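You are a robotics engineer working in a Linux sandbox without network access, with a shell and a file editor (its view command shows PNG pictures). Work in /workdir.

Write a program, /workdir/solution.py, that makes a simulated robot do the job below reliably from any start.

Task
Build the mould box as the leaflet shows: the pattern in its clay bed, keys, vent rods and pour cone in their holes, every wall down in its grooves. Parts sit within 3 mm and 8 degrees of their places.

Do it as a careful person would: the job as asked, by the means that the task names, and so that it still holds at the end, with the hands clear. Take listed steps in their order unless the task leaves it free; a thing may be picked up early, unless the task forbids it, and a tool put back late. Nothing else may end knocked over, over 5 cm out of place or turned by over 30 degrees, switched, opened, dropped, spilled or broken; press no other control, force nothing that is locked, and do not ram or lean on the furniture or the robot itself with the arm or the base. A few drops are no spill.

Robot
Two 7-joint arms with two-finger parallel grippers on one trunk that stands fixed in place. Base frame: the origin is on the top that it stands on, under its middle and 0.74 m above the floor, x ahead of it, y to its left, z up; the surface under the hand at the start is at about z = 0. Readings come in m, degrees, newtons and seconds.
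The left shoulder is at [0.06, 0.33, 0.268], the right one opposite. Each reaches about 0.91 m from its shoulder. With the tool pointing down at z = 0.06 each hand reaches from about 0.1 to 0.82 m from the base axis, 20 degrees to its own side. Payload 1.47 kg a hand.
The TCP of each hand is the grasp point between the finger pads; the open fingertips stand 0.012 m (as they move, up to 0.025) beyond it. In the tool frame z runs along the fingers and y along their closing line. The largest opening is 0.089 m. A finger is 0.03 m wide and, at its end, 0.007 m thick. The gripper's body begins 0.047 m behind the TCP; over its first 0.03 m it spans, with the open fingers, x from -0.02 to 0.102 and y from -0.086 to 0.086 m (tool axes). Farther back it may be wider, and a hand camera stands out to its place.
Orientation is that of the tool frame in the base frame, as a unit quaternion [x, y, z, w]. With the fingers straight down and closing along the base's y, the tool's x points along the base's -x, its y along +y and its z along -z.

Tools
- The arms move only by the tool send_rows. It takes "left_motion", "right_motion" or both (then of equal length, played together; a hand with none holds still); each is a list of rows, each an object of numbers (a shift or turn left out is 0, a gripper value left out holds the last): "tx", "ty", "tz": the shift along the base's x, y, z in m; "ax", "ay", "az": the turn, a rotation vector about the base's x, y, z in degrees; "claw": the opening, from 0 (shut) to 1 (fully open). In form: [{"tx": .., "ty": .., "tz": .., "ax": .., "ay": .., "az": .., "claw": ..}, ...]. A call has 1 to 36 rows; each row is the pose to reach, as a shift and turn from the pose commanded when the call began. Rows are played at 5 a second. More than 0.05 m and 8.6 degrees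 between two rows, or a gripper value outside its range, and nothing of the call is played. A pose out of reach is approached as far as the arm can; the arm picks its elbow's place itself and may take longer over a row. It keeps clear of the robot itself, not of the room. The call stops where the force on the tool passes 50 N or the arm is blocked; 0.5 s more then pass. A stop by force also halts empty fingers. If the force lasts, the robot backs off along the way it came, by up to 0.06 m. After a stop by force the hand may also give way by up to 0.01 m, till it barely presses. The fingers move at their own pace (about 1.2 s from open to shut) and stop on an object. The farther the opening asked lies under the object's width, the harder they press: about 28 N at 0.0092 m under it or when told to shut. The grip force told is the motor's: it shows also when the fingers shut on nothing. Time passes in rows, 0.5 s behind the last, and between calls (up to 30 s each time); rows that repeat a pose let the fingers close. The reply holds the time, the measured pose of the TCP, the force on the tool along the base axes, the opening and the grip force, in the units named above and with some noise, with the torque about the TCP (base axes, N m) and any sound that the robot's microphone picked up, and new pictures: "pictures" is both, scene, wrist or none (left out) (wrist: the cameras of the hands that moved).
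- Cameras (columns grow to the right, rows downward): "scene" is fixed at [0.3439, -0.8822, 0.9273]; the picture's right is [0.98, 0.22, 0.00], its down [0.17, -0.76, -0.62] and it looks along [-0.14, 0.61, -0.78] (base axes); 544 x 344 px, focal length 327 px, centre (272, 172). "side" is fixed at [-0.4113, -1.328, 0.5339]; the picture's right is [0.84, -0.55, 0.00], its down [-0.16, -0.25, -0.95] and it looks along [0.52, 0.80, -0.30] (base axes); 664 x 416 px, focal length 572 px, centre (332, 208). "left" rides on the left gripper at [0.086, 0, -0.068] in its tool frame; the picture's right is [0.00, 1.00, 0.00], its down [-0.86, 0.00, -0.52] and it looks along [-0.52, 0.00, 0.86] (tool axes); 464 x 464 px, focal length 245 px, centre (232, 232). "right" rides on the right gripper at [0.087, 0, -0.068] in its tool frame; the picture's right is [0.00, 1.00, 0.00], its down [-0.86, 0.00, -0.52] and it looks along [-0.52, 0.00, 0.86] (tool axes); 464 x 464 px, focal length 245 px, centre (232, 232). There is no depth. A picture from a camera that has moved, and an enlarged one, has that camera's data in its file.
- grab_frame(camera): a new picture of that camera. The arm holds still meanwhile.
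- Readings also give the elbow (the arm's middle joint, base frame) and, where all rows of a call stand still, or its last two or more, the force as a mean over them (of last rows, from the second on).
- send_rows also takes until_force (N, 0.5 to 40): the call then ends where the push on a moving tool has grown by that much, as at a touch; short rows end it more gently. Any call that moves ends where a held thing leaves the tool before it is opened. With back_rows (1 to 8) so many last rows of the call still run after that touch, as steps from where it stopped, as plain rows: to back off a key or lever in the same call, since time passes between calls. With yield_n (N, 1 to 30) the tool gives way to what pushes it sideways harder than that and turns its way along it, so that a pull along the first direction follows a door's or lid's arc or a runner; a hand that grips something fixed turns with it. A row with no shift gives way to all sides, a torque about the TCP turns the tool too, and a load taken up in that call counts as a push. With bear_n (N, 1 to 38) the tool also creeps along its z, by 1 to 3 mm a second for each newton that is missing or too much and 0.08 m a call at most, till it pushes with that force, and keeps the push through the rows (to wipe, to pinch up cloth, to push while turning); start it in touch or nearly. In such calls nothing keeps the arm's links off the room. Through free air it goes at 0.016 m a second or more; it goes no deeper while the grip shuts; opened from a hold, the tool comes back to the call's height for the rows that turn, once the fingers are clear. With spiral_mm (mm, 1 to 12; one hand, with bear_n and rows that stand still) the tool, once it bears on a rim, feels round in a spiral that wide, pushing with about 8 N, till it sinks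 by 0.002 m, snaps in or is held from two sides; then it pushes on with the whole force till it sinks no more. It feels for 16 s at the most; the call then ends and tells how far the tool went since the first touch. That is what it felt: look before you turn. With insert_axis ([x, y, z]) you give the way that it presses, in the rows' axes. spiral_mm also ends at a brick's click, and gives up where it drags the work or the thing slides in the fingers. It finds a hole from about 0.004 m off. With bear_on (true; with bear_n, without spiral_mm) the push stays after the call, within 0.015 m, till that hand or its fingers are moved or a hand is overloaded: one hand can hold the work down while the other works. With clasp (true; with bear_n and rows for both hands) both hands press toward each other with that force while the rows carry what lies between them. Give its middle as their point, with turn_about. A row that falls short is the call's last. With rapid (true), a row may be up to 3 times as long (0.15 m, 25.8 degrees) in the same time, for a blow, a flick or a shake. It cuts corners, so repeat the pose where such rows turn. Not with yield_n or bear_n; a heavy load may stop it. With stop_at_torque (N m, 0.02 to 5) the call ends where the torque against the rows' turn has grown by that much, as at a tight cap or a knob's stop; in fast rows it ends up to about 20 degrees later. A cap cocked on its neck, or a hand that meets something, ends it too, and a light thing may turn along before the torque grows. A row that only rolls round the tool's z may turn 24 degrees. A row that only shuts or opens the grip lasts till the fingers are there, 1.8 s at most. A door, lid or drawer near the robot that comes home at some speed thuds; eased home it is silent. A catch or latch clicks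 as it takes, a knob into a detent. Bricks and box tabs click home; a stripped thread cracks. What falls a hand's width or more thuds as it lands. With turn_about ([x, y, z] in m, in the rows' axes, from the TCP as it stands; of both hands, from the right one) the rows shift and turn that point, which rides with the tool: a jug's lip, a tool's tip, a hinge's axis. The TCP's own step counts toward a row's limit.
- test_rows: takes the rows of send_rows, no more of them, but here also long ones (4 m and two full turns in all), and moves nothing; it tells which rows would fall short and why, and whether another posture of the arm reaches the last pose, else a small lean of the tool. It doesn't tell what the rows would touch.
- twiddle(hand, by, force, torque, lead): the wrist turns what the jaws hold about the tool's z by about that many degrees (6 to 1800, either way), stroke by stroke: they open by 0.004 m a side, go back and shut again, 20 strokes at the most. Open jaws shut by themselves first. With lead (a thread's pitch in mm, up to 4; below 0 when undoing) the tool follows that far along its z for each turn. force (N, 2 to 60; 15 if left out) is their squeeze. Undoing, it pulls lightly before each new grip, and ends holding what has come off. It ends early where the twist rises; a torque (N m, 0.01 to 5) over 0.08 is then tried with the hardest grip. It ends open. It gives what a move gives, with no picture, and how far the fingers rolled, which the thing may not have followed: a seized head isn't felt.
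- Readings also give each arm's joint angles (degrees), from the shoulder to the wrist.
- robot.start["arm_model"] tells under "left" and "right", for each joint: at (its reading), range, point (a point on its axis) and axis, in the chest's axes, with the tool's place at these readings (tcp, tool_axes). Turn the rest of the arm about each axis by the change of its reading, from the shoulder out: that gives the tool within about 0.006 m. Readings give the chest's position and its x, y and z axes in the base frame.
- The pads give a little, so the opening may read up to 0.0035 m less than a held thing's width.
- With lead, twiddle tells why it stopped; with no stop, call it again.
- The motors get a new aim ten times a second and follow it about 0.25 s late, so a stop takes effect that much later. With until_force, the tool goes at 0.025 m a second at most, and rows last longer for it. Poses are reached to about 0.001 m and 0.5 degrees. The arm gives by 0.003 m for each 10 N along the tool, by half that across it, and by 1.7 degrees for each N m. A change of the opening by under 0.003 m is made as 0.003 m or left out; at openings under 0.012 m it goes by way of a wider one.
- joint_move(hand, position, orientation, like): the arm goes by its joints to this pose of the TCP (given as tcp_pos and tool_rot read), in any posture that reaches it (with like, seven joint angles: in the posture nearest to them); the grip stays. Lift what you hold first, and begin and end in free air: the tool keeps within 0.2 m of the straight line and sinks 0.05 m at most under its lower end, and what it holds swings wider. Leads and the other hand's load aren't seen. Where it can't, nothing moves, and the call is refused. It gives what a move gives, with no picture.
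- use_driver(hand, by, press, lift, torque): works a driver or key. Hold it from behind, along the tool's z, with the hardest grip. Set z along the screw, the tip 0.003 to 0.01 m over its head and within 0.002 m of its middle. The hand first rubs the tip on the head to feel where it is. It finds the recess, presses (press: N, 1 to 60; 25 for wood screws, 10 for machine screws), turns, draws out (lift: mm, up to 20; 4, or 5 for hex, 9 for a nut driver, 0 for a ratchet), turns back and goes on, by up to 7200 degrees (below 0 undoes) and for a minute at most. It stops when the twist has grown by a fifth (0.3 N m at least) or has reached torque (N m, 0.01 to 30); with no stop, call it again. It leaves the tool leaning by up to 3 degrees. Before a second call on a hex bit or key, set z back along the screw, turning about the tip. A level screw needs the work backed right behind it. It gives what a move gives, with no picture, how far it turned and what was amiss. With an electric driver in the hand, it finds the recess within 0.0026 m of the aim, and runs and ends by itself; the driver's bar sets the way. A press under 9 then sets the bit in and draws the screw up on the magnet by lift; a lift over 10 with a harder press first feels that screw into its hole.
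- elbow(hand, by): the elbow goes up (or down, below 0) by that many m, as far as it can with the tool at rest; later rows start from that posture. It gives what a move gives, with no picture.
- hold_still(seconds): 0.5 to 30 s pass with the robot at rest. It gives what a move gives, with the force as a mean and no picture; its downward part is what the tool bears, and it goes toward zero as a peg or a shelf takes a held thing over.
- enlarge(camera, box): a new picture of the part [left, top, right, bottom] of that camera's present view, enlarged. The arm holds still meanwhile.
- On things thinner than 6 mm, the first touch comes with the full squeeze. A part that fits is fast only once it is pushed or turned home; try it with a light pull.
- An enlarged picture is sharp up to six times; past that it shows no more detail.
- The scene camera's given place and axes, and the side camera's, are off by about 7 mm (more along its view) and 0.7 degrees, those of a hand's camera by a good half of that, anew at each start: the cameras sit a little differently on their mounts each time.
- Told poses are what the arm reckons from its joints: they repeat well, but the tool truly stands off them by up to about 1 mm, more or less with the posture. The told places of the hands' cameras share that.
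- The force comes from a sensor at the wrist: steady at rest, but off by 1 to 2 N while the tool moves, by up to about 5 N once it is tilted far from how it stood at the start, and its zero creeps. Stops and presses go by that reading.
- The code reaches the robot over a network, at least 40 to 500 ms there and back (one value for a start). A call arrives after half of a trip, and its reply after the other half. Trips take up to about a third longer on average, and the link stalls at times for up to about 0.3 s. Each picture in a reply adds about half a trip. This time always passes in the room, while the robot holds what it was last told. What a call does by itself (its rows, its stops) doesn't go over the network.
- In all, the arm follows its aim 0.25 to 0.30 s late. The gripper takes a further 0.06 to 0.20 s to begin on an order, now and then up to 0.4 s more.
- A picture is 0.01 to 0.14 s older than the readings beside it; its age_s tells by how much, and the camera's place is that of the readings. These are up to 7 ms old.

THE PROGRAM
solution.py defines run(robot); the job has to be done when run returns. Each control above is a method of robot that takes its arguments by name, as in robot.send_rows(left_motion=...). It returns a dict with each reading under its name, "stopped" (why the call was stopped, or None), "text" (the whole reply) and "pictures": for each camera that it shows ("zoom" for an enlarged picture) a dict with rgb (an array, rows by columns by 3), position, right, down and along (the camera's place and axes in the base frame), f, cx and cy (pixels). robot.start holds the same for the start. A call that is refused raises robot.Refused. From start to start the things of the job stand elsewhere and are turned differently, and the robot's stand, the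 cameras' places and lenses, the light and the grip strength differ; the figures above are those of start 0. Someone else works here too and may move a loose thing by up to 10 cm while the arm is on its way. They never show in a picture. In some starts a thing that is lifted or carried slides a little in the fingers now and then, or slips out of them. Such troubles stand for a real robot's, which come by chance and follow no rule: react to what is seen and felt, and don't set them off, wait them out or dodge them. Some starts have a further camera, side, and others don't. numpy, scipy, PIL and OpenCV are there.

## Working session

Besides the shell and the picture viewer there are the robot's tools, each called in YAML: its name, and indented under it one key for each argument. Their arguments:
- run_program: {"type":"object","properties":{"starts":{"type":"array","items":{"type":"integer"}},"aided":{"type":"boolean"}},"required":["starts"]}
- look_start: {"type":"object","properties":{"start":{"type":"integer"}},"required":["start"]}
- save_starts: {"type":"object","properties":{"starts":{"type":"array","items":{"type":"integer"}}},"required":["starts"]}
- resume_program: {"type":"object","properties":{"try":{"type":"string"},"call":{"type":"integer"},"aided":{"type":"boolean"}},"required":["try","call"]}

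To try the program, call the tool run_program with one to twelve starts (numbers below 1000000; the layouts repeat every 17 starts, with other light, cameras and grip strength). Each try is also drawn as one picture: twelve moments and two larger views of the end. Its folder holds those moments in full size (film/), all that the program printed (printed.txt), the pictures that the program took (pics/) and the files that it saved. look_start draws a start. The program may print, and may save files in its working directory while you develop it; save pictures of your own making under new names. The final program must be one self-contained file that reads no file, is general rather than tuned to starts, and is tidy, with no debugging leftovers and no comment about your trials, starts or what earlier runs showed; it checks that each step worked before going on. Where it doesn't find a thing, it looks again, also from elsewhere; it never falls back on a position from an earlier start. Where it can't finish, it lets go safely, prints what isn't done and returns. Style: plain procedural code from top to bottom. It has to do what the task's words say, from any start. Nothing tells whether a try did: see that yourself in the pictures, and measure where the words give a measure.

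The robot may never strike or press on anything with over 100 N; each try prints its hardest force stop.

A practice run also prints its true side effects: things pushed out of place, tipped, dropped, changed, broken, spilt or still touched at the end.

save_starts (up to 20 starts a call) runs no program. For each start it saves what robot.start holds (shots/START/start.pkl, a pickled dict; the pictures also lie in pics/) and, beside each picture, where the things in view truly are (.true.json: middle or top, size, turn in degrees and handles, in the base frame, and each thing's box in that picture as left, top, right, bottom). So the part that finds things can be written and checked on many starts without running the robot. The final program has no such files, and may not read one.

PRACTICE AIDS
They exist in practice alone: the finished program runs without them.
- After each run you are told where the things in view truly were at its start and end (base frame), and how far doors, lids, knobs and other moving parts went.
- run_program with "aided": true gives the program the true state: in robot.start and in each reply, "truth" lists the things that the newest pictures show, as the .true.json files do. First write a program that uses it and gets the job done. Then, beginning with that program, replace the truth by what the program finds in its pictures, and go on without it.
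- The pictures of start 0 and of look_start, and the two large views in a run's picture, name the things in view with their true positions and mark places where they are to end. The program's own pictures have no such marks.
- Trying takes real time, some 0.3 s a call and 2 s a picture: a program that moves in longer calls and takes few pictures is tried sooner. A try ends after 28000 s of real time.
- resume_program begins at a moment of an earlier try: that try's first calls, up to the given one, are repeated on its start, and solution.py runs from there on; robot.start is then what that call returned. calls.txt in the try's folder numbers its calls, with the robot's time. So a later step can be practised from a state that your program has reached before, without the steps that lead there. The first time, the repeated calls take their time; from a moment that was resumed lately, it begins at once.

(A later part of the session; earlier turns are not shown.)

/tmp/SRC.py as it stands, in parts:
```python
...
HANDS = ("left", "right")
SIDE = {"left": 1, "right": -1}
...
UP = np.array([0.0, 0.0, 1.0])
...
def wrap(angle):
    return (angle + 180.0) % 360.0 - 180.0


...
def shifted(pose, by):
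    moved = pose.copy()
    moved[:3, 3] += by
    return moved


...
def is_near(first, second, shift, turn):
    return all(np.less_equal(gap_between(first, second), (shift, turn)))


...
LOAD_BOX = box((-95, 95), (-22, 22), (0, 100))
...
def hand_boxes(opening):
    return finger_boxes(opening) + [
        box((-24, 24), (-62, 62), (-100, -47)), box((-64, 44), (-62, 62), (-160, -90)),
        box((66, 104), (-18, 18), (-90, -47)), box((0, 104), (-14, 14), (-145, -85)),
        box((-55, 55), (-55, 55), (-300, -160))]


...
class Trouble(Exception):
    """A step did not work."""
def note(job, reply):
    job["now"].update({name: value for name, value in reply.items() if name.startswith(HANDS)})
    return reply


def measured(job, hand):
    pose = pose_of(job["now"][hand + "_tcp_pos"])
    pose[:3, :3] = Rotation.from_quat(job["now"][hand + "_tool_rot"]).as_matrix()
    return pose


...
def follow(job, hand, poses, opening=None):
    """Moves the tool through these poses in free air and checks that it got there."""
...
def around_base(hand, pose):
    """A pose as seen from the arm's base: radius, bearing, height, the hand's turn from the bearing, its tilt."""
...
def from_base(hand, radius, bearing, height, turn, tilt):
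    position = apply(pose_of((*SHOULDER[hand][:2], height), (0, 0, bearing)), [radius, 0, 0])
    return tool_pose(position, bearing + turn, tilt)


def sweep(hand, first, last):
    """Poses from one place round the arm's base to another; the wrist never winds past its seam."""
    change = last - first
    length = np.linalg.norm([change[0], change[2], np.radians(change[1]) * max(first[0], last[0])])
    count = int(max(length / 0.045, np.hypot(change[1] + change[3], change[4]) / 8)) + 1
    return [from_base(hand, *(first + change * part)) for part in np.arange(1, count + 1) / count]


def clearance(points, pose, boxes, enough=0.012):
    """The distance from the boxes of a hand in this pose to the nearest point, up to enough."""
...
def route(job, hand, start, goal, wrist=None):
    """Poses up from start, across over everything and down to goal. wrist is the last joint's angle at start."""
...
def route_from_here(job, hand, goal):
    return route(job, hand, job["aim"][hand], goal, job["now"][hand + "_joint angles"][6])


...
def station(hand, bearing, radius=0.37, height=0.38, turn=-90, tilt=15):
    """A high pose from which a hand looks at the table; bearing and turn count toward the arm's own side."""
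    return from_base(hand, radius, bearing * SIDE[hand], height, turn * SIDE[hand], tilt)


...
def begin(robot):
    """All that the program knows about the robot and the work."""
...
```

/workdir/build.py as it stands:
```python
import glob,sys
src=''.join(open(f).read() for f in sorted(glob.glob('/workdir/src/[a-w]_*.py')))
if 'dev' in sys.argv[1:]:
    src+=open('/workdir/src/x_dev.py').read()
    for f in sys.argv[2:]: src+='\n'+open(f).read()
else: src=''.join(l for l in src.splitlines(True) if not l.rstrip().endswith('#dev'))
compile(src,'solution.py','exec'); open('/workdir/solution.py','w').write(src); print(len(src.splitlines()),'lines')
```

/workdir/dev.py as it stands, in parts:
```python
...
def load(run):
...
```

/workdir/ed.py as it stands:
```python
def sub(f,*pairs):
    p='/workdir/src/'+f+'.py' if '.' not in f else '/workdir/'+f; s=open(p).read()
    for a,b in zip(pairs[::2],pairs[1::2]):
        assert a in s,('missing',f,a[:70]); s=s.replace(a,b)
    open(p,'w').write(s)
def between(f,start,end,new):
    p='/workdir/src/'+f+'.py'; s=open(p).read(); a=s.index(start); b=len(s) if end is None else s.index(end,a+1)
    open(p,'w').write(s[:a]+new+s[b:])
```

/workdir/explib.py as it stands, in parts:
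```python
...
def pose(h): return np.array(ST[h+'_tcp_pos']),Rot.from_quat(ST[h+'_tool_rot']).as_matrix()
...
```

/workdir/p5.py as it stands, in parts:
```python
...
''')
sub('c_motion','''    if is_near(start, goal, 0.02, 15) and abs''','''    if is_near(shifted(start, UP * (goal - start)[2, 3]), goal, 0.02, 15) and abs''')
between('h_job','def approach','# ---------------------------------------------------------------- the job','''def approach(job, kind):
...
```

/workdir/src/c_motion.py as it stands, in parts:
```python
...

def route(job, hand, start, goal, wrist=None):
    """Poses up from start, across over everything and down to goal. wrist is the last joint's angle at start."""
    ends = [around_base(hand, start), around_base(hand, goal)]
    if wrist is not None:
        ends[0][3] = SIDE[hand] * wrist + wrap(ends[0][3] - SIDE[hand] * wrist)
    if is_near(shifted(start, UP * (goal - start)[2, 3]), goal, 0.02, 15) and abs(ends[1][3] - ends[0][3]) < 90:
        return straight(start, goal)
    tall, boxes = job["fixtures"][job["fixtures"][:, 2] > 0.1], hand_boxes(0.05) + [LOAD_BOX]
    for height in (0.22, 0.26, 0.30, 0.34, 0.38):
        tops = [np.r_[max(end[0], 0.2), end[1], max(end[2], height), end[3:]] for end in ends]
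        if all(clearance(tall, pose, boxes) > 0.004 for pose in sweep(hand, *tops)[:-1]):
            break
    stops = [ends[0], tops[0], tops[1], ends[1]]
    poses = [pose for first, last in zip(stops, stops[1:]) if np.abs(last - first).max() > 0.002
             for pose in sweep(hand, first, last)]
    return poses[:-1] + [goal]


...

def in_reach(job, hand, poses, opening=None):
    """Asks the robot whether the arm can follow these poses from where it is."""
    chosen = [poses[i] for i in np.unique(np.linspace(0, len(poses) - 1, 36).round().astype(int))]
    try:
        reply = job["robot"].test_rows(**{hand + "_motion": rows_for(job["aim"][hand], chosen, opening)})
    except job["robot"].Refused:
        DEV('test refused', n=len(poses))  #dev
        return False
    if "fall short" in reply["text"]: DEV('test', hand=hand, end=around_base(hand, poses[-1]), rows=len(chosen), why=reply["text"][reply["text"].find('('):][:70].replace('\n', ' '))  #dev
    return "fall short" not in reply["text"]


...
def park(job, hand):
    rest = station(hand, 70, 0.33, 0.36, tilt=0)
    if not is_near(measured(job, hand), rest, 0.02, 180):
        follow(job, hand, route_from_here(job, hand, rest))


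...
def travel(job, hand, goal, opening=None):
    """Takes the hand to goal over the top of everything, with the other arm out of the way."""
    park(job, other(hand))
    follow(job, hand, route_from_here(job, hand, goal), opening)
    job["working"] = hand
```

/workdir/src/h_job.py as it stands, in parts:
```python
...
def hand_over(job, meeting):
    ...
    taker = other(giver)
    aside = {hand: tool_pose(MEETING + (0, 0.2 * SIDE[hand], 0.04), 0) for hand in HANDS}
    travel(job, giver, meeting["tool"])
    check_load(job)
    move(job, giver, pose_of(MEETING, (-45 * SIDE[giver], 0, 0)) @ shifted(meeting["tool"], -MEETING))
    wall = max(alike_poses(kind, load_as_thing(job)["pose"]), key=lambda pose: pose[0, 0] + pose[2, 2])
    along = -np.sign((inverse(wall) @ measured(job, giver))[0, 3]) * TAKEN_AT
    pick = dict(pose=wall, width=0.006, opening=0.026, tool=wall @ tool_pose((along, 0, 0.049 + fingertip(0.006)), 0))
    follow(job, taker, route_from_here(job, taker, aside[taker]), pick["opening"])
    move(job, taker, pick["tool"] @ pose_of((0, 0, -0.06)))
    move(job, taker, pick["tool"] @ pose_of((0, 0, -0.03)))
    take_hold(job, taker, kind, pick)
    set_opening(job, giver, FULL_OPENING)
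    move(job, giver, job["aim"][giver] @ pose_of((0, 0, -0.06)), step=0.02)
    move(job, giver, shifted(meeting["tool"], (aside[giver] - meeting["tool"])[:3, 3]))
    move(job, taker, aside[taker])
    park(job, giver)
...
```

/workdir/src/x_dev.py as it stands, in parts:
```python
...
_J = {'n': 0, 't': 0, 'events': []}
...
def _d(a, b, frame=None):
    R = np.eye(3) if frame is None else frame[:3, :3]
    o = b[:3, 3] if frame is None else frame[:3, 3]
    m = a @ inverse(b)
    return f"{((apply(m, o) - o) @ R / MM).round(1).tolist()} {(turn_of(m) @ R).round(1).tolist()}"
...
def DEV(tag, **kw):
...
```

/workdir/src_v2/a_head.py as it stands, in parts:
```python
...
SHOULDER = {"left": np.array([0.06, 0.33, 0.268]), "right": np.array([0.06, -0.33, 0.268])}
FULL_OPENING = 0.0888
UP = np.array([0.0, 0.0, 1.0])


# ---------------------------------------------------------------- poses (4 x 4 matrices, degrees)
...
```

```bash
cd /workdir && cat > exp_jm.py <<'EOF'
def natural(hand, pose):
    wrist = shifted(pose, -0.24 * pose[:3, 2])
    radius, bearing, _, turn, _ = around_base(hand, wrist)
    return [-SIDE[hand] * bearing, 150 * (radius - 0.45), 0, 105 - 190 * (radius - 0.48), 0, 70, SIDE[hand] * turn]
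def jm(job, hand, pose, tag):
    t0 = job["t"]; w0 = time.time()
    try:
        r = job["robot"].joint_move(hand=hand, position=pose[:3, 3].tolist(), orientation=Rotation.from_matrix(pose[:3, :3]).as_quat().tolist(), like=[float(x) for x in natural(hand, pose)])
    except job["robot"].Refused as e:
        print(tag, 'REFUSED', e); return
    note(job, r); job["t"] = r['t']; job["aim"][hand] = pose
    print(tag, hand, around_base(hand, pose).round(2), 'dt %.1f real %.1f' % (r['t'] - t0, time.time() - w0), r['stopped'], 'err', _d(measured(job, hand), pose), r[hand + '_joint angles'], np.round(natural(hand, pose)).tolist(), '|', r['text'].split('\n')[0][:200])
    r = note(job, job["robot"].send_rows(**{hand + '_motion': [{'tx': 0}] * 2})); job["t"] = r['t']
    print('     after zero rows', _d(measured(job, hand), pose))
def rows(job, hand, pose, tag):
    t0 = job["t"]; w0 = time.time()
    try: follow(job, hand, route_from_here(job, hand, pose))
    except Trouble as e: print('   trouble', e)
    job["t"] = _J['t']
    print(tag, hand, around_base(hand, pose).round(2), 'dt %.1f real %.1f' % (job['t'] - t0, time.time() - w0), job["now"][hand + '_joint angles'])
def _run0(robot):
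    job = begin(robot); job["t"] = 0; _J['job'] = job
    for hand in HANDS: rows(job, hand, station(hand, 70, 0.33, 0.36, tilt=0), 'park')
    for hand in HANDS:
        s = lambda b, r, h, t, tilt=0: station(hand, b, r, h, t, tilt)
        rows(job, hand, s(-20, .32, .30, 0), 'rows')
        rows(job, hand, s(30, .5, .30, 100), 'rows')
        rows(job, hand, s(-50, .3, .30, -100), 'rows')
        rows(job, hand, s(-45, .62, .33, 60), 'rows')
        jm(job, hand, s(-45, .62, .33, 60), 'same')
        jm(job, hand, s(-20, .25, .30, -100), 'jm')
        jm(job, hand, s(50, .45, .30, 110), 'jm')
        jm(job, hand, s(-60, .45, .35, -110), 'jm110')
        jm(job, hand, s(70, .45, .30, 0), 'jm130')
        jm(job, hand, s(20, .2, .30, 140, 20), 'jm')
        jm(job, hand, s(0, .2, .22, -140, -35), 'jm')
        jm(job, hand, s(0, .3, .30, 90, 45), 'jm')
        jm(job, hand, s(0, .9, .30, 90, 0), 'far')
        jm(job, hand, s(70, .33, .36, -90), 'park')
EOF
python3 build.py dev exp_jm.py
```

```text
1999 lines
```

run_program:
  starts: [0]

```text
start 0: the program ran to its end; ended at 150 s after 52 calls; force stops 0; side effects: none; picture: runs/020_start0/film.png
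truly, at the start (base frame, m): moulding board middle [0.277, -0.216, 0.026], turned -41.0 degrees; small bottle pattern middle [0.39, -0.444, 0.028], turned -174.0 degrees; mould key middle [0.451, -0.451, 0.015], turned -174.0 degrees; mould key middle [0.395, -0.602, 0.015], turned -19.0 degrees; mould key middle [0.02, -0.433, 0.015], turned -48.0 degrees; mould key middle [0.167, -0.527, 0.015], turned 87.0 degrees; vent rod middle [0.296, -0.41, 0.036], turned -90.0 degrees; vent rod middle [0.296, -0.455, 0.036], turned -90.0 degrees; pour cone middle [0.131, -0.439, 0.029], turned 47.0 degrees; corner post middle [0.37, 0.265, 0.044], turned 113.0 degrees; corner post middle [0.397, 0.171, 0.044], turned -152.0 degrees; corner post middle [0.461, 0.138, 0.044], turned 91.0 degrees; corner post middle [0.387, 0.077, 0.044], turned 9.0 degrees; short box wall middle [0.113, 0.085, 0.042], turned -113.0 degrees; short box wall middle [0.148, 0.07, 0.042], turned -113.0 degrees; long box wall middle [0.183, 0.055, 0.042], turned -113.0 degrees
truly, at the end (base frame, m): moulding board middle [0.277, -0.216, 0.026], turned -41.0 degrees; small bottle pattern middle [0.39, -0.444, 0.028], turned -174.0 degrees; mould key middle [0.451, -0.451, 0.015], turned -174.0 degrees; mould key middle [0.395, -0.602, 0.015], turned -19.0 degrees; mould key middle [0.02, -0.433, 0.015], turned -48.0 degrees; mould key middle [0.167, -0.527, 0.015], turned 87.0 degrees; vent rod middle [0.296, -0.41, 0.036], turned -90.0 degrees; vent rod middle [0.296, -0.455, 0.036], turned -90.0 degrees; pour cone middle [0.131, -0.439, 0.029], turned 47.0 degrees; corner post middle [0.37, 0.265, 0.044], turned 113.0 degrees; corner post middle [0.397, 0.171, 0.044], turned -152.0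 degrees; corner post middle [0.461, 0.138, 0.044], turned 91.0 degrees; corner post middle [0.387, 0.077, 0.044], turned 9.0 degrees; short box wall middle [0.113, 0.085, 0.042], turned -113.0 degrees; short box wall middle [0.148, 0.07, 0.042], turned -113.0 degrees; long box wall middle [0.183, 0.055, 0.042], turned -113.0 degrees
 5.0 real 2.3 [21.9, 39.5, 45.5, 53.0, -27.2, 96.1, 72.2]
same right [  0.62  45.     0.33 -60.     0.  ] dt 1.8 real 0.9 None err [-0.4, -0.2, 0.5] [0.0, -0.0, -0.2] [46.0, 33.4, -1.8, 54.0, 1.0, 92.6, 59.8] [45.0, 25.0, 0.0, 78.0, 0.0, 70.0, 60.0] | t: 104.8
     after zero rows [-0.3, -0.0, -0.2] [0.0, -0.0, -0.2]
jm right [  0.25  20.     0.3  100.    -0.  ] dt 3.9 real 1.8 None err [-0.2, -0.0, 0.6] [0.3, -0.0, 0.2] [21.2, -46.3, -1.0, 142.7, -0.4, 83.5, -99.6] [20.0, -30.0, 0.0, 149.0, 0.0, 70.0, -100.0] | t: 109.8
     after zero rows [-0.2, -0.1, 0.2] [0.3, -0.0, 0.1]
jm right [   0.45  -50.      0.3  -110.      0.  ] dt 4.9 real 2.2 None err [-0.1, -0.1, -0.3] [0.2, 0.2, -0.1] [-44.6, -5.5, -5.1, 111.2, -0.5, 74.5, 110.5] [-50.0, -0.0, 0.0, 111.0, 0.0, 70.0, 110.0] | t: 115.7
     after zero rows [0.1, 0.3, -0.1] [0.1, 0.1, 0.0]
jm110 right [  0.45  60.     0.35 110.     0.  ] dt 5.1 real 2.3 None err [0.1, 0.4, 0.0] [-0.0, -0.2, 0.1] [55.2, -5.5, 4.6, 103.0, 0.3, 82.4, -110.3] [60.0, 0.0, 0.0, 111.0, 0.0, 70.0, -110.0] | t: 121.9
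     after zero rows [0.4, 0.2, 0.0] [-0.0, -0.1, 0.0]
jm130 right [  0.45 -70.     0.3    0.    -0.  ] dt 3.5 real 1.6 None err [-0.4, -0.3, -0.2] [0.2, 0.0, -0.0] [-62.9, -5.5, -6.8, 111.1, -0.7, 74.5, 0.6] [-70.0, 0.0, 0.0, 111.0, 0.0, 70.0, -0.0] | t: 126.4
     after zero rows [0.3, -0.1, -0.4] [0.1, 0.2, 0.1]
jm right [   0.2  -20.     0.3 -140.    20. ] dt 3.5 real 1.6 None err [-0.2, 0.2, -0.4] [-0.0, -0.0, -0.1] [-37.8, -44.7, 20.6, 139.0, 0.4, 98.4, 135.4] [-9.0, -27.0, 0.0, 145.0, 0.0, 70.0, 151.0] | t: 131.0
     after zero rows [-0.1, 0.0, 0.0] [0.0, -0.0, -0.0]
jm right [  0.2    0.     0.22 140.   -35.  ] dt 5.3 real 2.5 None err [-0.4, 0.0, -0.4] [0.0, 0.0, -0.1] [46.6, -86.3, -1.9, 175.8, -36.8, 88.4, -93.1] [43.0, -48.0, 0.0, 172.0, 0.0, 70.0, -97.0] | t: 137.4
     after zero rows [-0.4, -0.1, -0.2] [0.2, -0.0, -0.2]
jm right [  0.3   0.    0.3 -90.   45. ] dt 5.0 real 2.4 None err [0.1, -0.3, -0.3] [0.1, 0.2, 0.0] [6.2, -25.7, 20.4, 135.6, -31.7, 89.2, 119.5] [29.0, -16.0, 0.0, 131.0, 0.0, 70.0, 119.0] | t: 143.4
     after zero rows [-0.1, -0.3, -0.3] [0.1, 0.2, 0.0]
far REFUSED it found no way there; nothing moved
park right [  0.33 -70.     0.36  90.     0.  ] dt 5.0 real 2.2 None err [0.0, -0.5, 0.1] [0.0, 0.0, -0.1] [-66.7, -28.2, -2.5, 121.8, -1.2, 86.5, -88.7] [-70.0, -18.0, 0.0, 134.0, 0.0, 70.0, -90.0] | t: 149.4
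     after zero rows [0.2, -0.3, -0.1] [0.1, 0.0, -0.1]
calls 52 t 150 cpu 1 {}
```

```bash
cd /workdir && head -30 runs/020_start0/printed.txt | cut -c1-230
```

```text
park left [  0.33  70.     0.36 -90.     0.  ] dt 6.0 real 2.7 [-33.8, -32.5, -25.7, 121.3, -13.4, 88.6, -75.5]
park right [  0.33 -70.     0.36  90.     0.  ] dt 6.1 real 2.8 [-46.2, -30.2, -17.1, 121.8, -8.8, 87.1, -80.8]
rows left [  0.32 -20.     0.3    0.     0.  ] dt 3.2 real 1.6 [-11.6, -35.1, 24.2, 133.5, 13.8, 79.5, -14.0]
rows left [  0.5  30.    0.3 100.   -0. ] dt 4.6 real 2.4 [-47.0, 4.4, 17.6, 100.1, -1.2, 75.9, 101.0]
rows left [   0.3  -50.     0.3 -100.    -0. ] dt 8.9 real 4.1 [20.1, -39.4, 22.1, 136.5, 13.9, 80.7, -114.9]
rows left [  0.62 -45.     0.33  60.     0.  ] dt 5.1 real 2.3 [25.8, 37.7, 37.2, 52.7, -21.9, 95.3, 69.5]
same left [  0.62 -45.     0.33  60.     0.  ] dt 1.7 real 0.9 None err [-0.1, 0.0, 0.5] [0.1, 0.1, 0.1] [45.8, 33.8, -1.5, 53.3, 0.8, 93.1, 59.7] [45.0, 25.0, 0.0, 78.0, 0.0, 70.0, 60.0] | t: 35.6
     after zero rows [-0.0, 0.1, 0.1] [0.2, 0.1, 0.1]
jm left [   0.25  -20.      0.3  -100.     -0.  ] dt 3.9 real 1.8 None err [-0.3, 0.6, -0.4] [0.1, 0.1, 0.1] [21.2, -46.2, -0.8, 142.8, -0.7, 83.5, -99.2] [20.0, -30.0, 0.0, 149.0, 0.0, 70.0, -100.0] | t: 40.5
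     after zero rows [-0.0, 0.6, 0.1] [0.1, -0.1, 0.1]
jm left [  0.45  50.     0.3  110.     0.  ] dt 4.9 real 2.4 None err [0.2, 0.1, 0.2] [-0.1, -0.1, 0.2] [-44.7, -5.6, -5.2, 111.1, -0.4, 74.5, 110.5] [-50.0, -0.0, 0.0, 111.0, 0.0, 70.0, 110.0] | t: 46.4
     after zero rows [0.3, -0.2, 0.2] [-0.1, -0.1, 0.1]
jm110 left [   0.45  -60.      0.35 -110.     -0.  ] dt 5.1 real 2.4 None err [-0.0, -0.4, 0.3] [0.0, -0.2, -0.2] [56.8, -5.5, 3.1, 103.0, 0.1, 82.4, -110.3] [60.0, 0.0, 0.0, 111.0, 0.0, 70.0, -110.0] | t: 52.6
     after zero rows [0.4, -0.2, 0.2] [0.0, -0.1, -0.1]
jm130 left [ 0.45 70.    0.3   0.    0.  ] dt 3.5 real 1.8 None err [-0.7, -0.5, -0.1] [0.1, -0.1, 0.0] [-66.0, -5.9, -4.0, 111.6, -0.3, 74.2, 0.2] [-70.0, 0.0, 0.0, 111.0, 0.0, 70.0, 0.0] | t: 57.1
     after zero rows [-0.2, -0.4, -0.3] [0.1, -0.2, 0.0]
jm left [  0.2  20.    0.3 140.   20. ] dt 3.5 real 1.8 None err [0.1, -0.3, -0.4] [-0.0, 0.0, -0.1] [-37.7, -44.7, 20.6, 139.0, 0.4, 98.4, 135.3] [-9.0, -27.0, 0.0, 145.0, 0.0, 70.0, 151.0] | t: 61.6
     after zero rows [0.2, -0.1, -0.4] [-0.2, 0.0, -0.2]
jm left [   0.2     0.      0.22 -140.    -35.  ] dt 5.3 real 2.5 None err [-0.1, 0.1, 0.3] [-0.2, -0.1, 0.1] [46.7, -86.4, -2.0, 175.8, -36.9, 88.5, -92.9] [43.0, -48.0, 0.0, 172.0, 0.0, 70.0, -97.0] | t: 67.9
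     after zero rows [-0.2, -0.0, 0.1] [-0.1, -0.1, 0.1]
jm left [ 0.3  0.   0.3 90.  45. ] dt 5.0 real 2.4 None err [0.2, 0.0, 0.0] [0.2, -0.2, -0.2] [5.5, -26.0, 21.1, 135.9, -31.7, 88.8, 119.5] [29.0, -16.0, 0.0, 131.0, 0.0, 70.0, 119.0] | t: 73.9
     after zero rows [0.1, 0.1, 0.0] [0.1, -0.1, -0.2]
far REFUSED it found no way there; nothing moved
park left [  0.33  70.     0.36 -90.     0.  ] dt 5.0 real 2.5 None err [-0.3, 0.2, 0.1] [0.0, 0.1, 0.1] [-66.8, -28.3, -2.3, 121.9, -1.2, 86.4, -88.8] [-70.0, -18.0, 0.0, 134.0, 0.0, 70.0, -90.0] | t: 79.9
     after zero rows [-0.1, 0.0, 0.0] [0.0, 0.1, 0.1]
rows right [ 0.32 20.    0.3   0.    0.  ] dt 3.4 real 1.7 [-22.5, -38.1, 31.8, 132.9, 19.0, 81.5, -19.3]
rows right [   0.5  -30.     0.3 -100.     0. ] dt 4.8 real 2.2 [-63.8, 4.7, 35.3, 100.5, -3.0, 75.6, 102.3]
rows right [  0.3  50.    0.3 100.    0. ] dt 8.9 real 4.2 [11.5, -41.3, 27.8, 135.8, 18.1, 82.6, -119.6]
rows right [  0.62  45.     0.33 -60.     0.  ] dt 5.0 real 2.3 [21.9, 39.5, 45.5, 53.0, -27.2, 96.1, 72.2]
same right [  0.62  45.     0.33 -60.     0.  ] dt 1.8 real 0.9 None err [-0.4, -0.2, 0.5] [0.0, -0.0, -0.2] [46.0, 33.4, -1.8, 54.0, 1.0, 92.6, 59.8] [45.0, 25.0, 0.0, 78.0, 0.0, 70.0, 60.0] | t: 104.8
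```

```bash
cd /workdir && cat dev.py | head -40; ls shots | head -3; python3 -c "
import pickle,numpy as np
np.set_printoptions(precision=4,suppress=True)
import glob
s=pickle.load(open(sorted(glob.glob('shots/*/start.pkl'))[0],'rb'))
m=s['arm_model']['left']
print(m.keys() if isinstance(m,dict) else type(m))
for k,v in (m.items() if isinstance(m,dict) else enumerate(m)): print(k,v)
"; cat t12.py
```

```text
import pickle,glob,sys,time
import numpy as np
from PIL import Image
SRC=''.join(open(f).read() for f in sorted(glob.glob('/workdir/src/[a-w]_*.py')))
exec(compile(SRC,'/tmp/SRC.py','exec'))
def DEV(*a,**k): pass
open('/tmp/SRC.py','w').write(SRC)
NAME={'small bottle pattern':'pattern','mould key':'key','vent rod':'rod','pour cone':'cone','corner post':'post','short box wall':'short wall','long box wall':'long wall'}
def true_pose(t):
    k=NAME[t['name']]; T=pose_of(t['centre'],(0,0,t['yaw']))@pose_of(turn=(0,t['tilt'],0))@pose_of((0,0,-PARTS[k]['length']/2)); return k,T
def show(ims,cols,name='view/s.png',size=None,labels=None):
    out=[]
    for i,im in enumerate(ims):
        im=np.asarray(im)
        if im.ndim==2: im=np.dstack([im*255.]*3)
        im=np.clip(im,0,255).astype(np.uint8)
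        if size: im=cv2.resize(im,(size,int(size*im.shape[0]/im.shape[1])),interpolation=cv2.INTER_AREA if size<im.shape[1] else cv2.INTER_CUBIC)
        im=np.ascontiguousarray(im)
        if labels: cv2.putText(im,str(labels[i]),(3,13),0,0.42,(255,255,0),1,cv2.LINE_AA)
        out.append(im)
    while len(out)%cols: out.append(out[0]*0)
    Image.fromarray(np.vstack([np.hstack(out[i:i+cols]) for i in range(0,len(out),cols)])).save(name)
RUNS=['runs/008_start13']+[f'runs/009_start{s}' for s in (17,18,20,25,27,29)]
def load(run):
    L=pickle.load(open(run+'/log.pkl','rb'))
    job=dict(mount={h:np.eye(4) for h in HANDS},cast={h:np.zeros(2) for h in HANDS})
    st=L[0]['start']; job['now']=st; job['bracket']={h:inverse(told_pose(st['pictures'][h]))@measured(job,h) for h in HANDS}
    shots=[]
    for l in L:
        if 'st' not in l: shots.append(None); continue
        job['now']=l['st']; s=make_shot(job,l['hand'],l['pic']); s['tag']=l['tag']; s['truth']=l.get('truth'); shots.append(s)
    return job,L,shots
def set_cast(job,shots):
    g=np.array([(x,y,0) for x in np.arange(.15,.5,.01) for y in np.arange(-.4,.4,.01)])
    for h in HANDS:
        v=[]
        for t in shots:
            if t and t['hand']==h and t['f']<300:
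                a,bb,l=log_colour(t); uv=project(t,g); ok=sample(t['free'],uv)>.99; v.append(np.c_[sample(a,uv),sample(bb,uv)][ok])
        if v: job['cast'][h][:]=np.median(np.vstack(v),0)
0
1
10
dict_keys(['at', 'range', 'point', 'axis', 'slides', 'tcp', 'tool_axes'])
at [24.69, 9.95, 16.99, 97.03, -3.0, 73.46, -137.7]
range [[-175.0, 175.0], [-116.0, 118.0], [-175.0, 175.0], [-3.0, 181.0], [-175.0, 175.0], [-95.0, 178.0], [-175.0, 175.0]]
point [[0.06, 0.33, 0.0], [0.06, 0.33, 0.0], [0.106, 0.3089, 0.2886], [0.1445, 0.2743, 0.28], [0.4064, 0.0415, 0.2567], [0.4064, 0.0415, 0.2567], [0.4626, -0.0096, 0.1597]]
axis [[0.0, 0.0, -1.0], [0.4177, 0.9086, 0.0], [-0.1569, 0.0721, -0.985], [0.6609, 0.7488, -0.0505], [-0.7092, 0.6451, 0.2845], [0.6728, 0.7398, -0.0003], [0.0, 0.0004, 1.0]]
slides [False, False, False, False, False, False, False]
tcp [0.4626, -0.0097, 0.0099]
tool_axes [[-1.0, -0.0002, 0.0], [-0.0002, 1.0, -0.0004], [0.0, -0.0004, -1.0]]
from dev import *
np.set_printoptions(linewidth=200,suppress=True,precision=2)
L=log_of('013_start1')
fx=[l for l in L if l['tag']=='survey'][0]['fixtures'].astype(float)
def out_of_reach(*a): return None
import dev; dev.out_of_reach=out_of_reach
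for n in (93,139,196):
  l=[l for l in L if l['tag']=='study' and l['n']==n][0]
  job=dict(l['state'],fixtures=fx,failed=[],working='left'); job['things']=[dict(t) for t in job['things']]
  for thing in [t for t in job['things'] if t['kind']=='key' and not is_upright(t['pose'])]:
    p0=thing['pose']
    for i in range(4):
        t=time.time(); p=plan_for(job,thing)
        if not p: print('none');break
        print(n,i,p['hand'],round(p['cost'],1),around_base(p['hand'],p['pick']['tool']),around_base(p['hand'],p['put']['tool']),p['put']['pose'][:3,3],p['put']['pose'][:3,2],round(time.time()-t,1))
        if p['put']['place']: break
        thing['pose']=p['put']['pose']
    thing['pose']=p0
```

```bash
cd /workdir && grep -E "plan|test|DROPPED|down|study" runs/019_start59/dev.txt | head -40 | cut -c1-200; echo; grep -n -E "plan post|DROPPED|trouble" runs/019_start63/dev.txt | cut -c1-170 | tail -24
```

```text
[68 t153] plan pattern right cost 5.5 [0.46, 17.1, 0.04, 67.3, -0.0] -> [0.5, 55.64, 0.07, 45.15, -0.0]  w 40+12 cpu 26
   DROPPED pattern 10 15 [0.401 0.022 0.219]
[143 t283] test {'hand': 'left', 'end': [0.5058, -38.2802, 0.2, -104.6697, 0.0], 'rows': 29, 'why': '(row 25: joint 7 at its end (1 is at the shoulder); short by 0.001 m a'}
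[144 t283] test {'hand': 'left', 'end': [0.5357, -28.9264, 0.2, -114.0236, 0.0], 'rows': 29, 'why': '(row 25: joint 7 at its end (1 is at the shoulder); short by 0.002 m a'}
[145 t283] test {'hand': 'left', 'end': [0.5058, -38.2802, 0.28, -104.6697, 0.0], 'rows': 28, 'why': '(row 25: joint 7 at its end (1 is at the shoulder); short by 0.001 m a'}
[146 t283] test {'hand': 'left', 'end': [0.5357, -28.9264, 0.28, -114.0236, 0.0], 'rows': 28, 'why': '(row 25: joint 7 at its end (1 is at the shoulder); short by 0.002 m a'}
[154 t323] study pattern ['pattern [0.497, 0.047, 0.02] axis [-0.02, -1.0, -0.02] true-est [-0.9, -0.7, 0.4] tilt 91']
[155 t323] plan pattern left cost 8.5 [0.53, -33.98, 0.04, -56.9, 0.0] -> [0.37, 4.62, 0.04, -4.62, 0.0] RELAY w 39+12 cpu 57
[167 t358] down {'kind': 'pattern', 'short': 0.0001}
[181 t380] study pattern ['pattern [0.421, 0.359, 0.02] axis [1.0, -0.0, -0.02] true-est [-0.2, -0.3, 0.4] tilt 91']
[182 t380] test {'hand': 'left', 'end': [0.375, -41.2419, 0.0565, -37.9239, -0.0], 'rows': 36, 'why': "(row 30: the arm would meet the robot's body; short by 0.017 m and 96."}
[184 t380] test {'hand': 'left', 'end': [0.375, -41.2419, 0.061, -37.9239, -0.0], 'rows': 36, 'why': "(row 30: the arm would meet the robot's body; short by 0.017 m and 96."}
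[186 t380] plan pattern left cost 16.7 [0.35, 4.76, 0.04, -4.8, -1.4] -> [0.37, 4.76, 0.04, 0.0, -1.4] RELAY w 40+12 cpu 61
[198 t410] down {'kind': 'pattern', 'short': -0.0}
[212 t432] study pattern ['pattern [0.434, 0.363, 0.02] axis [1.0, 0.09, -0.02] true-est [-0.4, 0.1, 0.4] tilt 91']
[213 t432] test {'hand': 'left', 'end': [0.375, -41.2419, 0.0565, -37.9239, -0.0], 'rows': 36, 'why': "(row 30: the arm would meet the robot's body; short by 0.015 m and 96."}
[215 t432] test {'hand': 'left', 'end': [0.375, -41.2419, 0.061, -37.9239, -0.0], 'rows': 36, 'why': "(row 30: the arm would meet the robot's body; short by 0.015 m and 96."}
[217 t432] plan pattern left cost 16.7 [0.37, 5.02, 0.04, 0.11, -1.4] -> [0.37, 4.76, 0.04, 0.0, -1.4] RELAY w 40+12 cpu 65
[229 t461] down {'kind': 'pattern', 'short': 0.0}
[243 t483] study pattern ['pattern [0.434, 0.365, 0.02] axis [1.0, 0.08, -0.02] true-est [-0.4, -0.7, 0.4] tilt 91']
[244 t483] test {'hand': 'left', 'end': [0.375, -41.2419, 0.0565, -37.9239, -0.0], 'rows': 36, 'why': "(row 30: the arm would meet the robot's body; short by 0.015 m and 96."}
[246 t483] test {'hand': 'left', 'end': [0.375, -41.2419, 0.061, -37.9239, -0.0], 'rows': 36, 'why': "(row 30: the arm would meet the robot's body; short by 0.015 m and 96."}
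[248 t483] plan pattern left cost 16.7 [0.37, 5.32, 0.04, -0.69, -1.4] -> [0.37, 4.76, 0.04, 0.0, -1.4] RELAY w 40+12 cpu 69
[260 t513] down {'kind': 'pattern', 'short': -0.0004}
[274 t536] study pattern ['pattern [0.436, 0.345, 0.02] axis [0.99, 0.1, -0.02] true-est [-0.2, -0.3, 0.4] tilt 91']
[275 t536] test {'hand': 'left', 'end': [0.375, -41.2419, 0.0565, -37.9239, -0.0], 'rows': 36, 'why': "(row 30: the arm would meet the robot's body; short by 0.014 m and 96."}
[277 t536] test {'hand': 'left', 'end': [0.375, -41.2419, 0.061, -37.9239, -0.0], 'rows': 36, 'why': "(row 30: the arm would meet the robot's body; short by 0.014 m and 96."}
[279 t536] plan pattern left cost 16.7 [0.37, 2.24, 0.04, 3.59, -1.4] -> [0.37, 4.76, 0.04, 0.0, -1.4] RELAY w 40+12 cpu 72
[291 t565] down {'kind': 'pattern', 'short': -0.0004}
[305 t588] study pattern ['pattern [0.435, 0.365, 0.02] axis [1.0, 0.08, -0.02] true-est [0.3, 0.1, 0.4] tilt 91']
[306 t588] test {'hand': 'left', 'end': [0.375, -41.2419, 0.0565, -37.9239, -0.0], 'rows': 36, 'why': "(row 30: the arm would meet the robot's body; short by 0.015 m and 96."}
[308 t588] test {'hand': 'left', 'end': [0.375, -41.2419, 0.061, -37.9239, -0.0], 'rows': 36, 'why': "(row 30: the arm would meet the robot's body; short by 0.015 m and 96."}
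[310 t588] plan pattern left cost 16.7 [0.37, 5.34, 0.04, -0.72, -1.4] -> [0.37, 4.76, 0.04, 0.0, -1.4] RELAY w 40+12 cpu 76
[322 t617] down {'kind': 'pattern', 'short': -0.0005}
[326 t626] plan key right cost 1.8 [0.28, 56.19, 0.04, 3.81, 0.0] -> [0.49, 48.5, 0.08, 7.34, -0.0]  w 15+12 cpu 78
[342 t656] plan key right cost 1.9 [0.21, 34.45, 0.04, -19.45, 0.0] -> [0.44, 54.23, 0.08, 1.82, -0.0]  w 15+12 cpu 79
[358 t685] plan key right cost 2.9 [0.2, 44.93, 0.04, 0.07, 0.0] -> [0.55, 54.87, 0.08, 0.97, 0.0]  w 15+12 cpu 79
[376 t725] test {'hand': 'left', 'end': [0.3292, -43.6671, 0.0698, 9.4789, 20.0], 'rows': 36, 'why': '(row 21: the arm would meet the other arm; short by 0.075 m and 0.0 de'}
[377 t725] test {'hand': 'left', 'end': [0.5212, -84.552, 0.0338, -20.448, 20.0], 'rows': 36, 'why': '(row 31: the arm would meet the other arm; short by 0.033 m and 0.0 de'}
[378 t725] test {'hand': 'left', 'end': [0.3292, -43.6671, 0.0698, 9.4789, 20.0], 'rows': 36, 'why': '(row 20: the arm would meet the other arm; short by 0.083 m and 0.0 de'}

44:   DROPPED key 7 15 [ 0.402 -0.171  0.22 ]
45:[114 t188] trouble {'text': 'key: dropped (dev)'}
138:   DROPPED rod 5 14 [ 0.339 -0.278  0.22 ]
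139:[378 t606] trouble {'text': 'rod: dropped (dev)'}
175:[491 t786] trouble {'text': 'rod: the fingers missed the rod'}
208:[580 t929] trouble {'text': 'rod: the right arm was stopped in row 16 (right hand): the held thing left the tool; the commanded pose is now the measured one'}
238:[652 t1052] trouble {'text': "cone: the right arm was stopped in row 18 (right hand): the arm was blocked (arm near the robot's body); the commanded pose is now the m
354:[820 t1217] plan post right cost 0.4 [0.47, 39.95, 0.08, -33.46, 0.0] -> [0.26, 32.32, 0.09, 76.95, -0.0]  w 26+12 cpu 152
358:   DROPPED post 9 19 [ 0.365 -0.102  0.22 ]
359:[829 t1233] trouble {'text': 'post: dropped (dev)'}
396:[912 t1358] plan post right cost 19.5 [0.36, 42.96, 0.03, -68.94, -0.0] -> [0.4, 46.01, 0.03, -98.89, 0.0] RELAY w 26+12 cpu 170
414:[943 t1396] plan post right cost 19.0 [0.4, 45.85, 0.03, -98.97, -0.0] -> [0.4, 46.01, 0.03, -98.89, 0.0] RELAY w 26+12 cpu 175
432:[974 t1431] plan post right cost 19.0 [0.4, 45.96, 0.03, -99.19, -0.0] -> [0.4, 46.01, 0.03, -98.89, 0.0] RELAY w 26+12 cpu 179
```

```bash
cd /workdir && rm -rf src_v3 && cp -r src src_v3 && cat > p7.py <<'EOF'
from ed import *
between('c_motion','def route(job, hand','def in_reach','''def stops_between(job, hand, start, goal, wrist):
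    """Places round the arm's base: start, high enough over it to clear everything, as high over goal, and goal.

    wrist is the last joint's angle at start.
    """
    ends = [around_base(hand, start), around_base(hand, goal)]
    ends[0][3] = SIDE[hand] * wrist + wrap(ends[0][3] - SIDE[hand] * wrist)
    if is_near(shifted(start, UP * (goal - start)[2, 3]), goal, 0.02, 15) and abs(ends[1][3] - ends[0][3]) < 90:
        return [ends[0], ends[0], ends[0], ends[1]]
    tall, boxes = job["fixtures"][job["fixtures"][:, 2] > 0.1], hand_boxes(0.05) + [LOAD_BOX]
    for height in (0.22, 0.26, 0.30, 0.34, 0.38):
        tops = [np.r_[max(end[0], 0.2), end[1], max(end[2], height), end[3:]] for end in ends]
        if all(clearance(tall, pose, boxes) > 0.004 for pose in sweep(hand, *tops)[:-1]):
            break
    return [ends[0], tops[0], tops[1], ends[1]]


def stops_to(job, hand, goal):
    return stops_between(job, hand, job["aim"][hand], goal, job["now"][hand + "_joint angles"][6])


def route_to(job, hand, goal):
    """Poses up from where the hand is, across over everything and down to goal."""
    stops = stops_to(job, hand, goal)
    return [pose for first, last in zip(stops, stops[1:]) for pose in sweep(hand, first, last)][:-1] + [goal]


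def swing(job, hand, place):
    """Takes the hand to a nearby place round its base by the joints, in the posture with the elbow up."""
    pose = from_base(hand, *place)
    radius, bearing = around_base(hand, shifted(pose, -WRIST_BACK * pose[:3, 2]))[:2]
    like = [-SIDE[hand] * bearing, 190 * (radius - 0.46), 0, 110 - 200 * (radius - 0.45), 0, 80,
            SIDE[hand] * (place[1] + place[3] - bearing)]
    stopped = note(job, job["robot"].joint_move(
        hand=hand, position=pose[:3, 3].tolist(), orientation=Rotation.from_matrix(pose[:3, :3]).as_quat().tolist(),
        like=np.array(like).tolist()))["stopped"]
    job["aim"][hand] = measured(job, hand) if stopped else pose
    if stopped:
        raise Trouble(f"the {hand} arm was {stopped}")


def go_over(job, hand, goal, opening=None):
    """Takes the hand up, across over everything and down to goal."""
    start, first, last, end = stops_to(job, hand, goal)
    if np.abs(first - start).max() > 0.002:
        follow(job, hand, sweep(hand, start, first), opening)
    count = int(np.ceil(np.max(np.abs(last - first) / (0.3, 65, 0.3, 360, 90))))
    places = [first + (last - first) * (step + 1) / count for step in range(count)]
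    for before, place in zip([first] + places, places):
        try:
            swing(job, hand, place)
        except job["robot"].Refused:
            DEV('swing refused', hand=hand, place=place)  #dev
            follow(job, hand, sweep(hand, before, place))
    poses = sweep(hand, last, end)[:-1] + [goal]
    follow(job, hand, poses + [goal] * (len(poses) < 3 and opening is not None) * 2, opening)


''')
sub('c_motion','follow(job, hand, route_from_here(job, hand, rest))','go_over(job, hand, rest)',
 'follow(job, hand, route_from_here(job, hand, goal), opening)','go_over(job, hand, goal, opening)')
sub('a_head','FULL_OPENING = 0.0888\n','FULL_OPENING = 0.0888\n# The wrist\'s bending joint lies so far behind the TCP, and so far beside the tool\'s axis.\nWRIST_BACK, WRIST_ASIDE = 0.247, 0.076\n')
sub('h_job','route_from_here(job, hand, pose)','route_to(job, hand, pose)','follow(job, taker, route_from_here(job, taker, aside[taker]), pick["opening"])','go_over(job, taker, aside[taker], pick["opening"])')
EOF
python3 p7.py; grep -h notches runs/01[5789]*/dev.txt | sed -E "s/.*values': //; s/[][},]//g" | python3 -c "
import sys,numpy as np
a=np.array([[float(x) for x in l.split()] for l in sys.stdin]); print(a.shape)
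p=np.minimum(a,np.roll(a,-1,1)); s=np.sort(p,1); 
print('best pair pct',np.percentile(s[:,-1],[0,1,5,10,25,50,75]).round(2)); print('second',np.percentile(s[:,-2],[25,50,75,90,95,99,100]).round(2))
r=s[:,-1]/(s[:,-2]+.02); print('ratio',np.percentile(r,[0,1,2,5,10,25,50]).round(2)); print(a[np.argsort(r)[:25]])
"
```

```text
(1690, 4)
best pair pct [0.08 0.17 0.51 0.6  0.74 0.96 1.38]
second [0.06 0.08 0.11 0.15 0.21 0.5  1.08]
ratio [0.8  0.97 1.07 2.79 4.53 6.61 9.57]
[[0.36 0.08 0.18 0.06]
 [0.36 0.08 0.18 0.06]
 [0.36 0.08 0.18 0.06]
 [0.36 0.08 0.18 0.06]
 [0.31 0.1  1.   0.14]
 [0.21 0.18 0.28 0.13]
 [0.21 0.18 0.28 0.13]
 [0.21 0.18 0.28 0.13]
 [0.21 0.18 0.28 0.13]
 [0.12 0.31 0.19 0.41]
 [0.12 0.31 0.19 0.41]
 [0.12 0.31 0.19 0.41]
 [0.12 0.31 0.19 0.41]
 [0.5  0.17 0.55 0.47]
 [0.5  0.17 0.55 0.47]
 [0.5  0.17 0.55 0.47]
 [0.5  0.17 0.55 0.47]
 [0.77 0.93 0.08 0.88]
 [0.84 0.87 0.2  1.01]
 [1.08 1.17 0.1  1.64]
 [0.43 0.34 0.79 0.45]
 [0.43 0.34 0.79 0.45]
 [0.43 0.34 0.79 0.45]
 [0.43 0.34 0.79 0.45]
 [0.5  0.19 0.53 0.97]]
```

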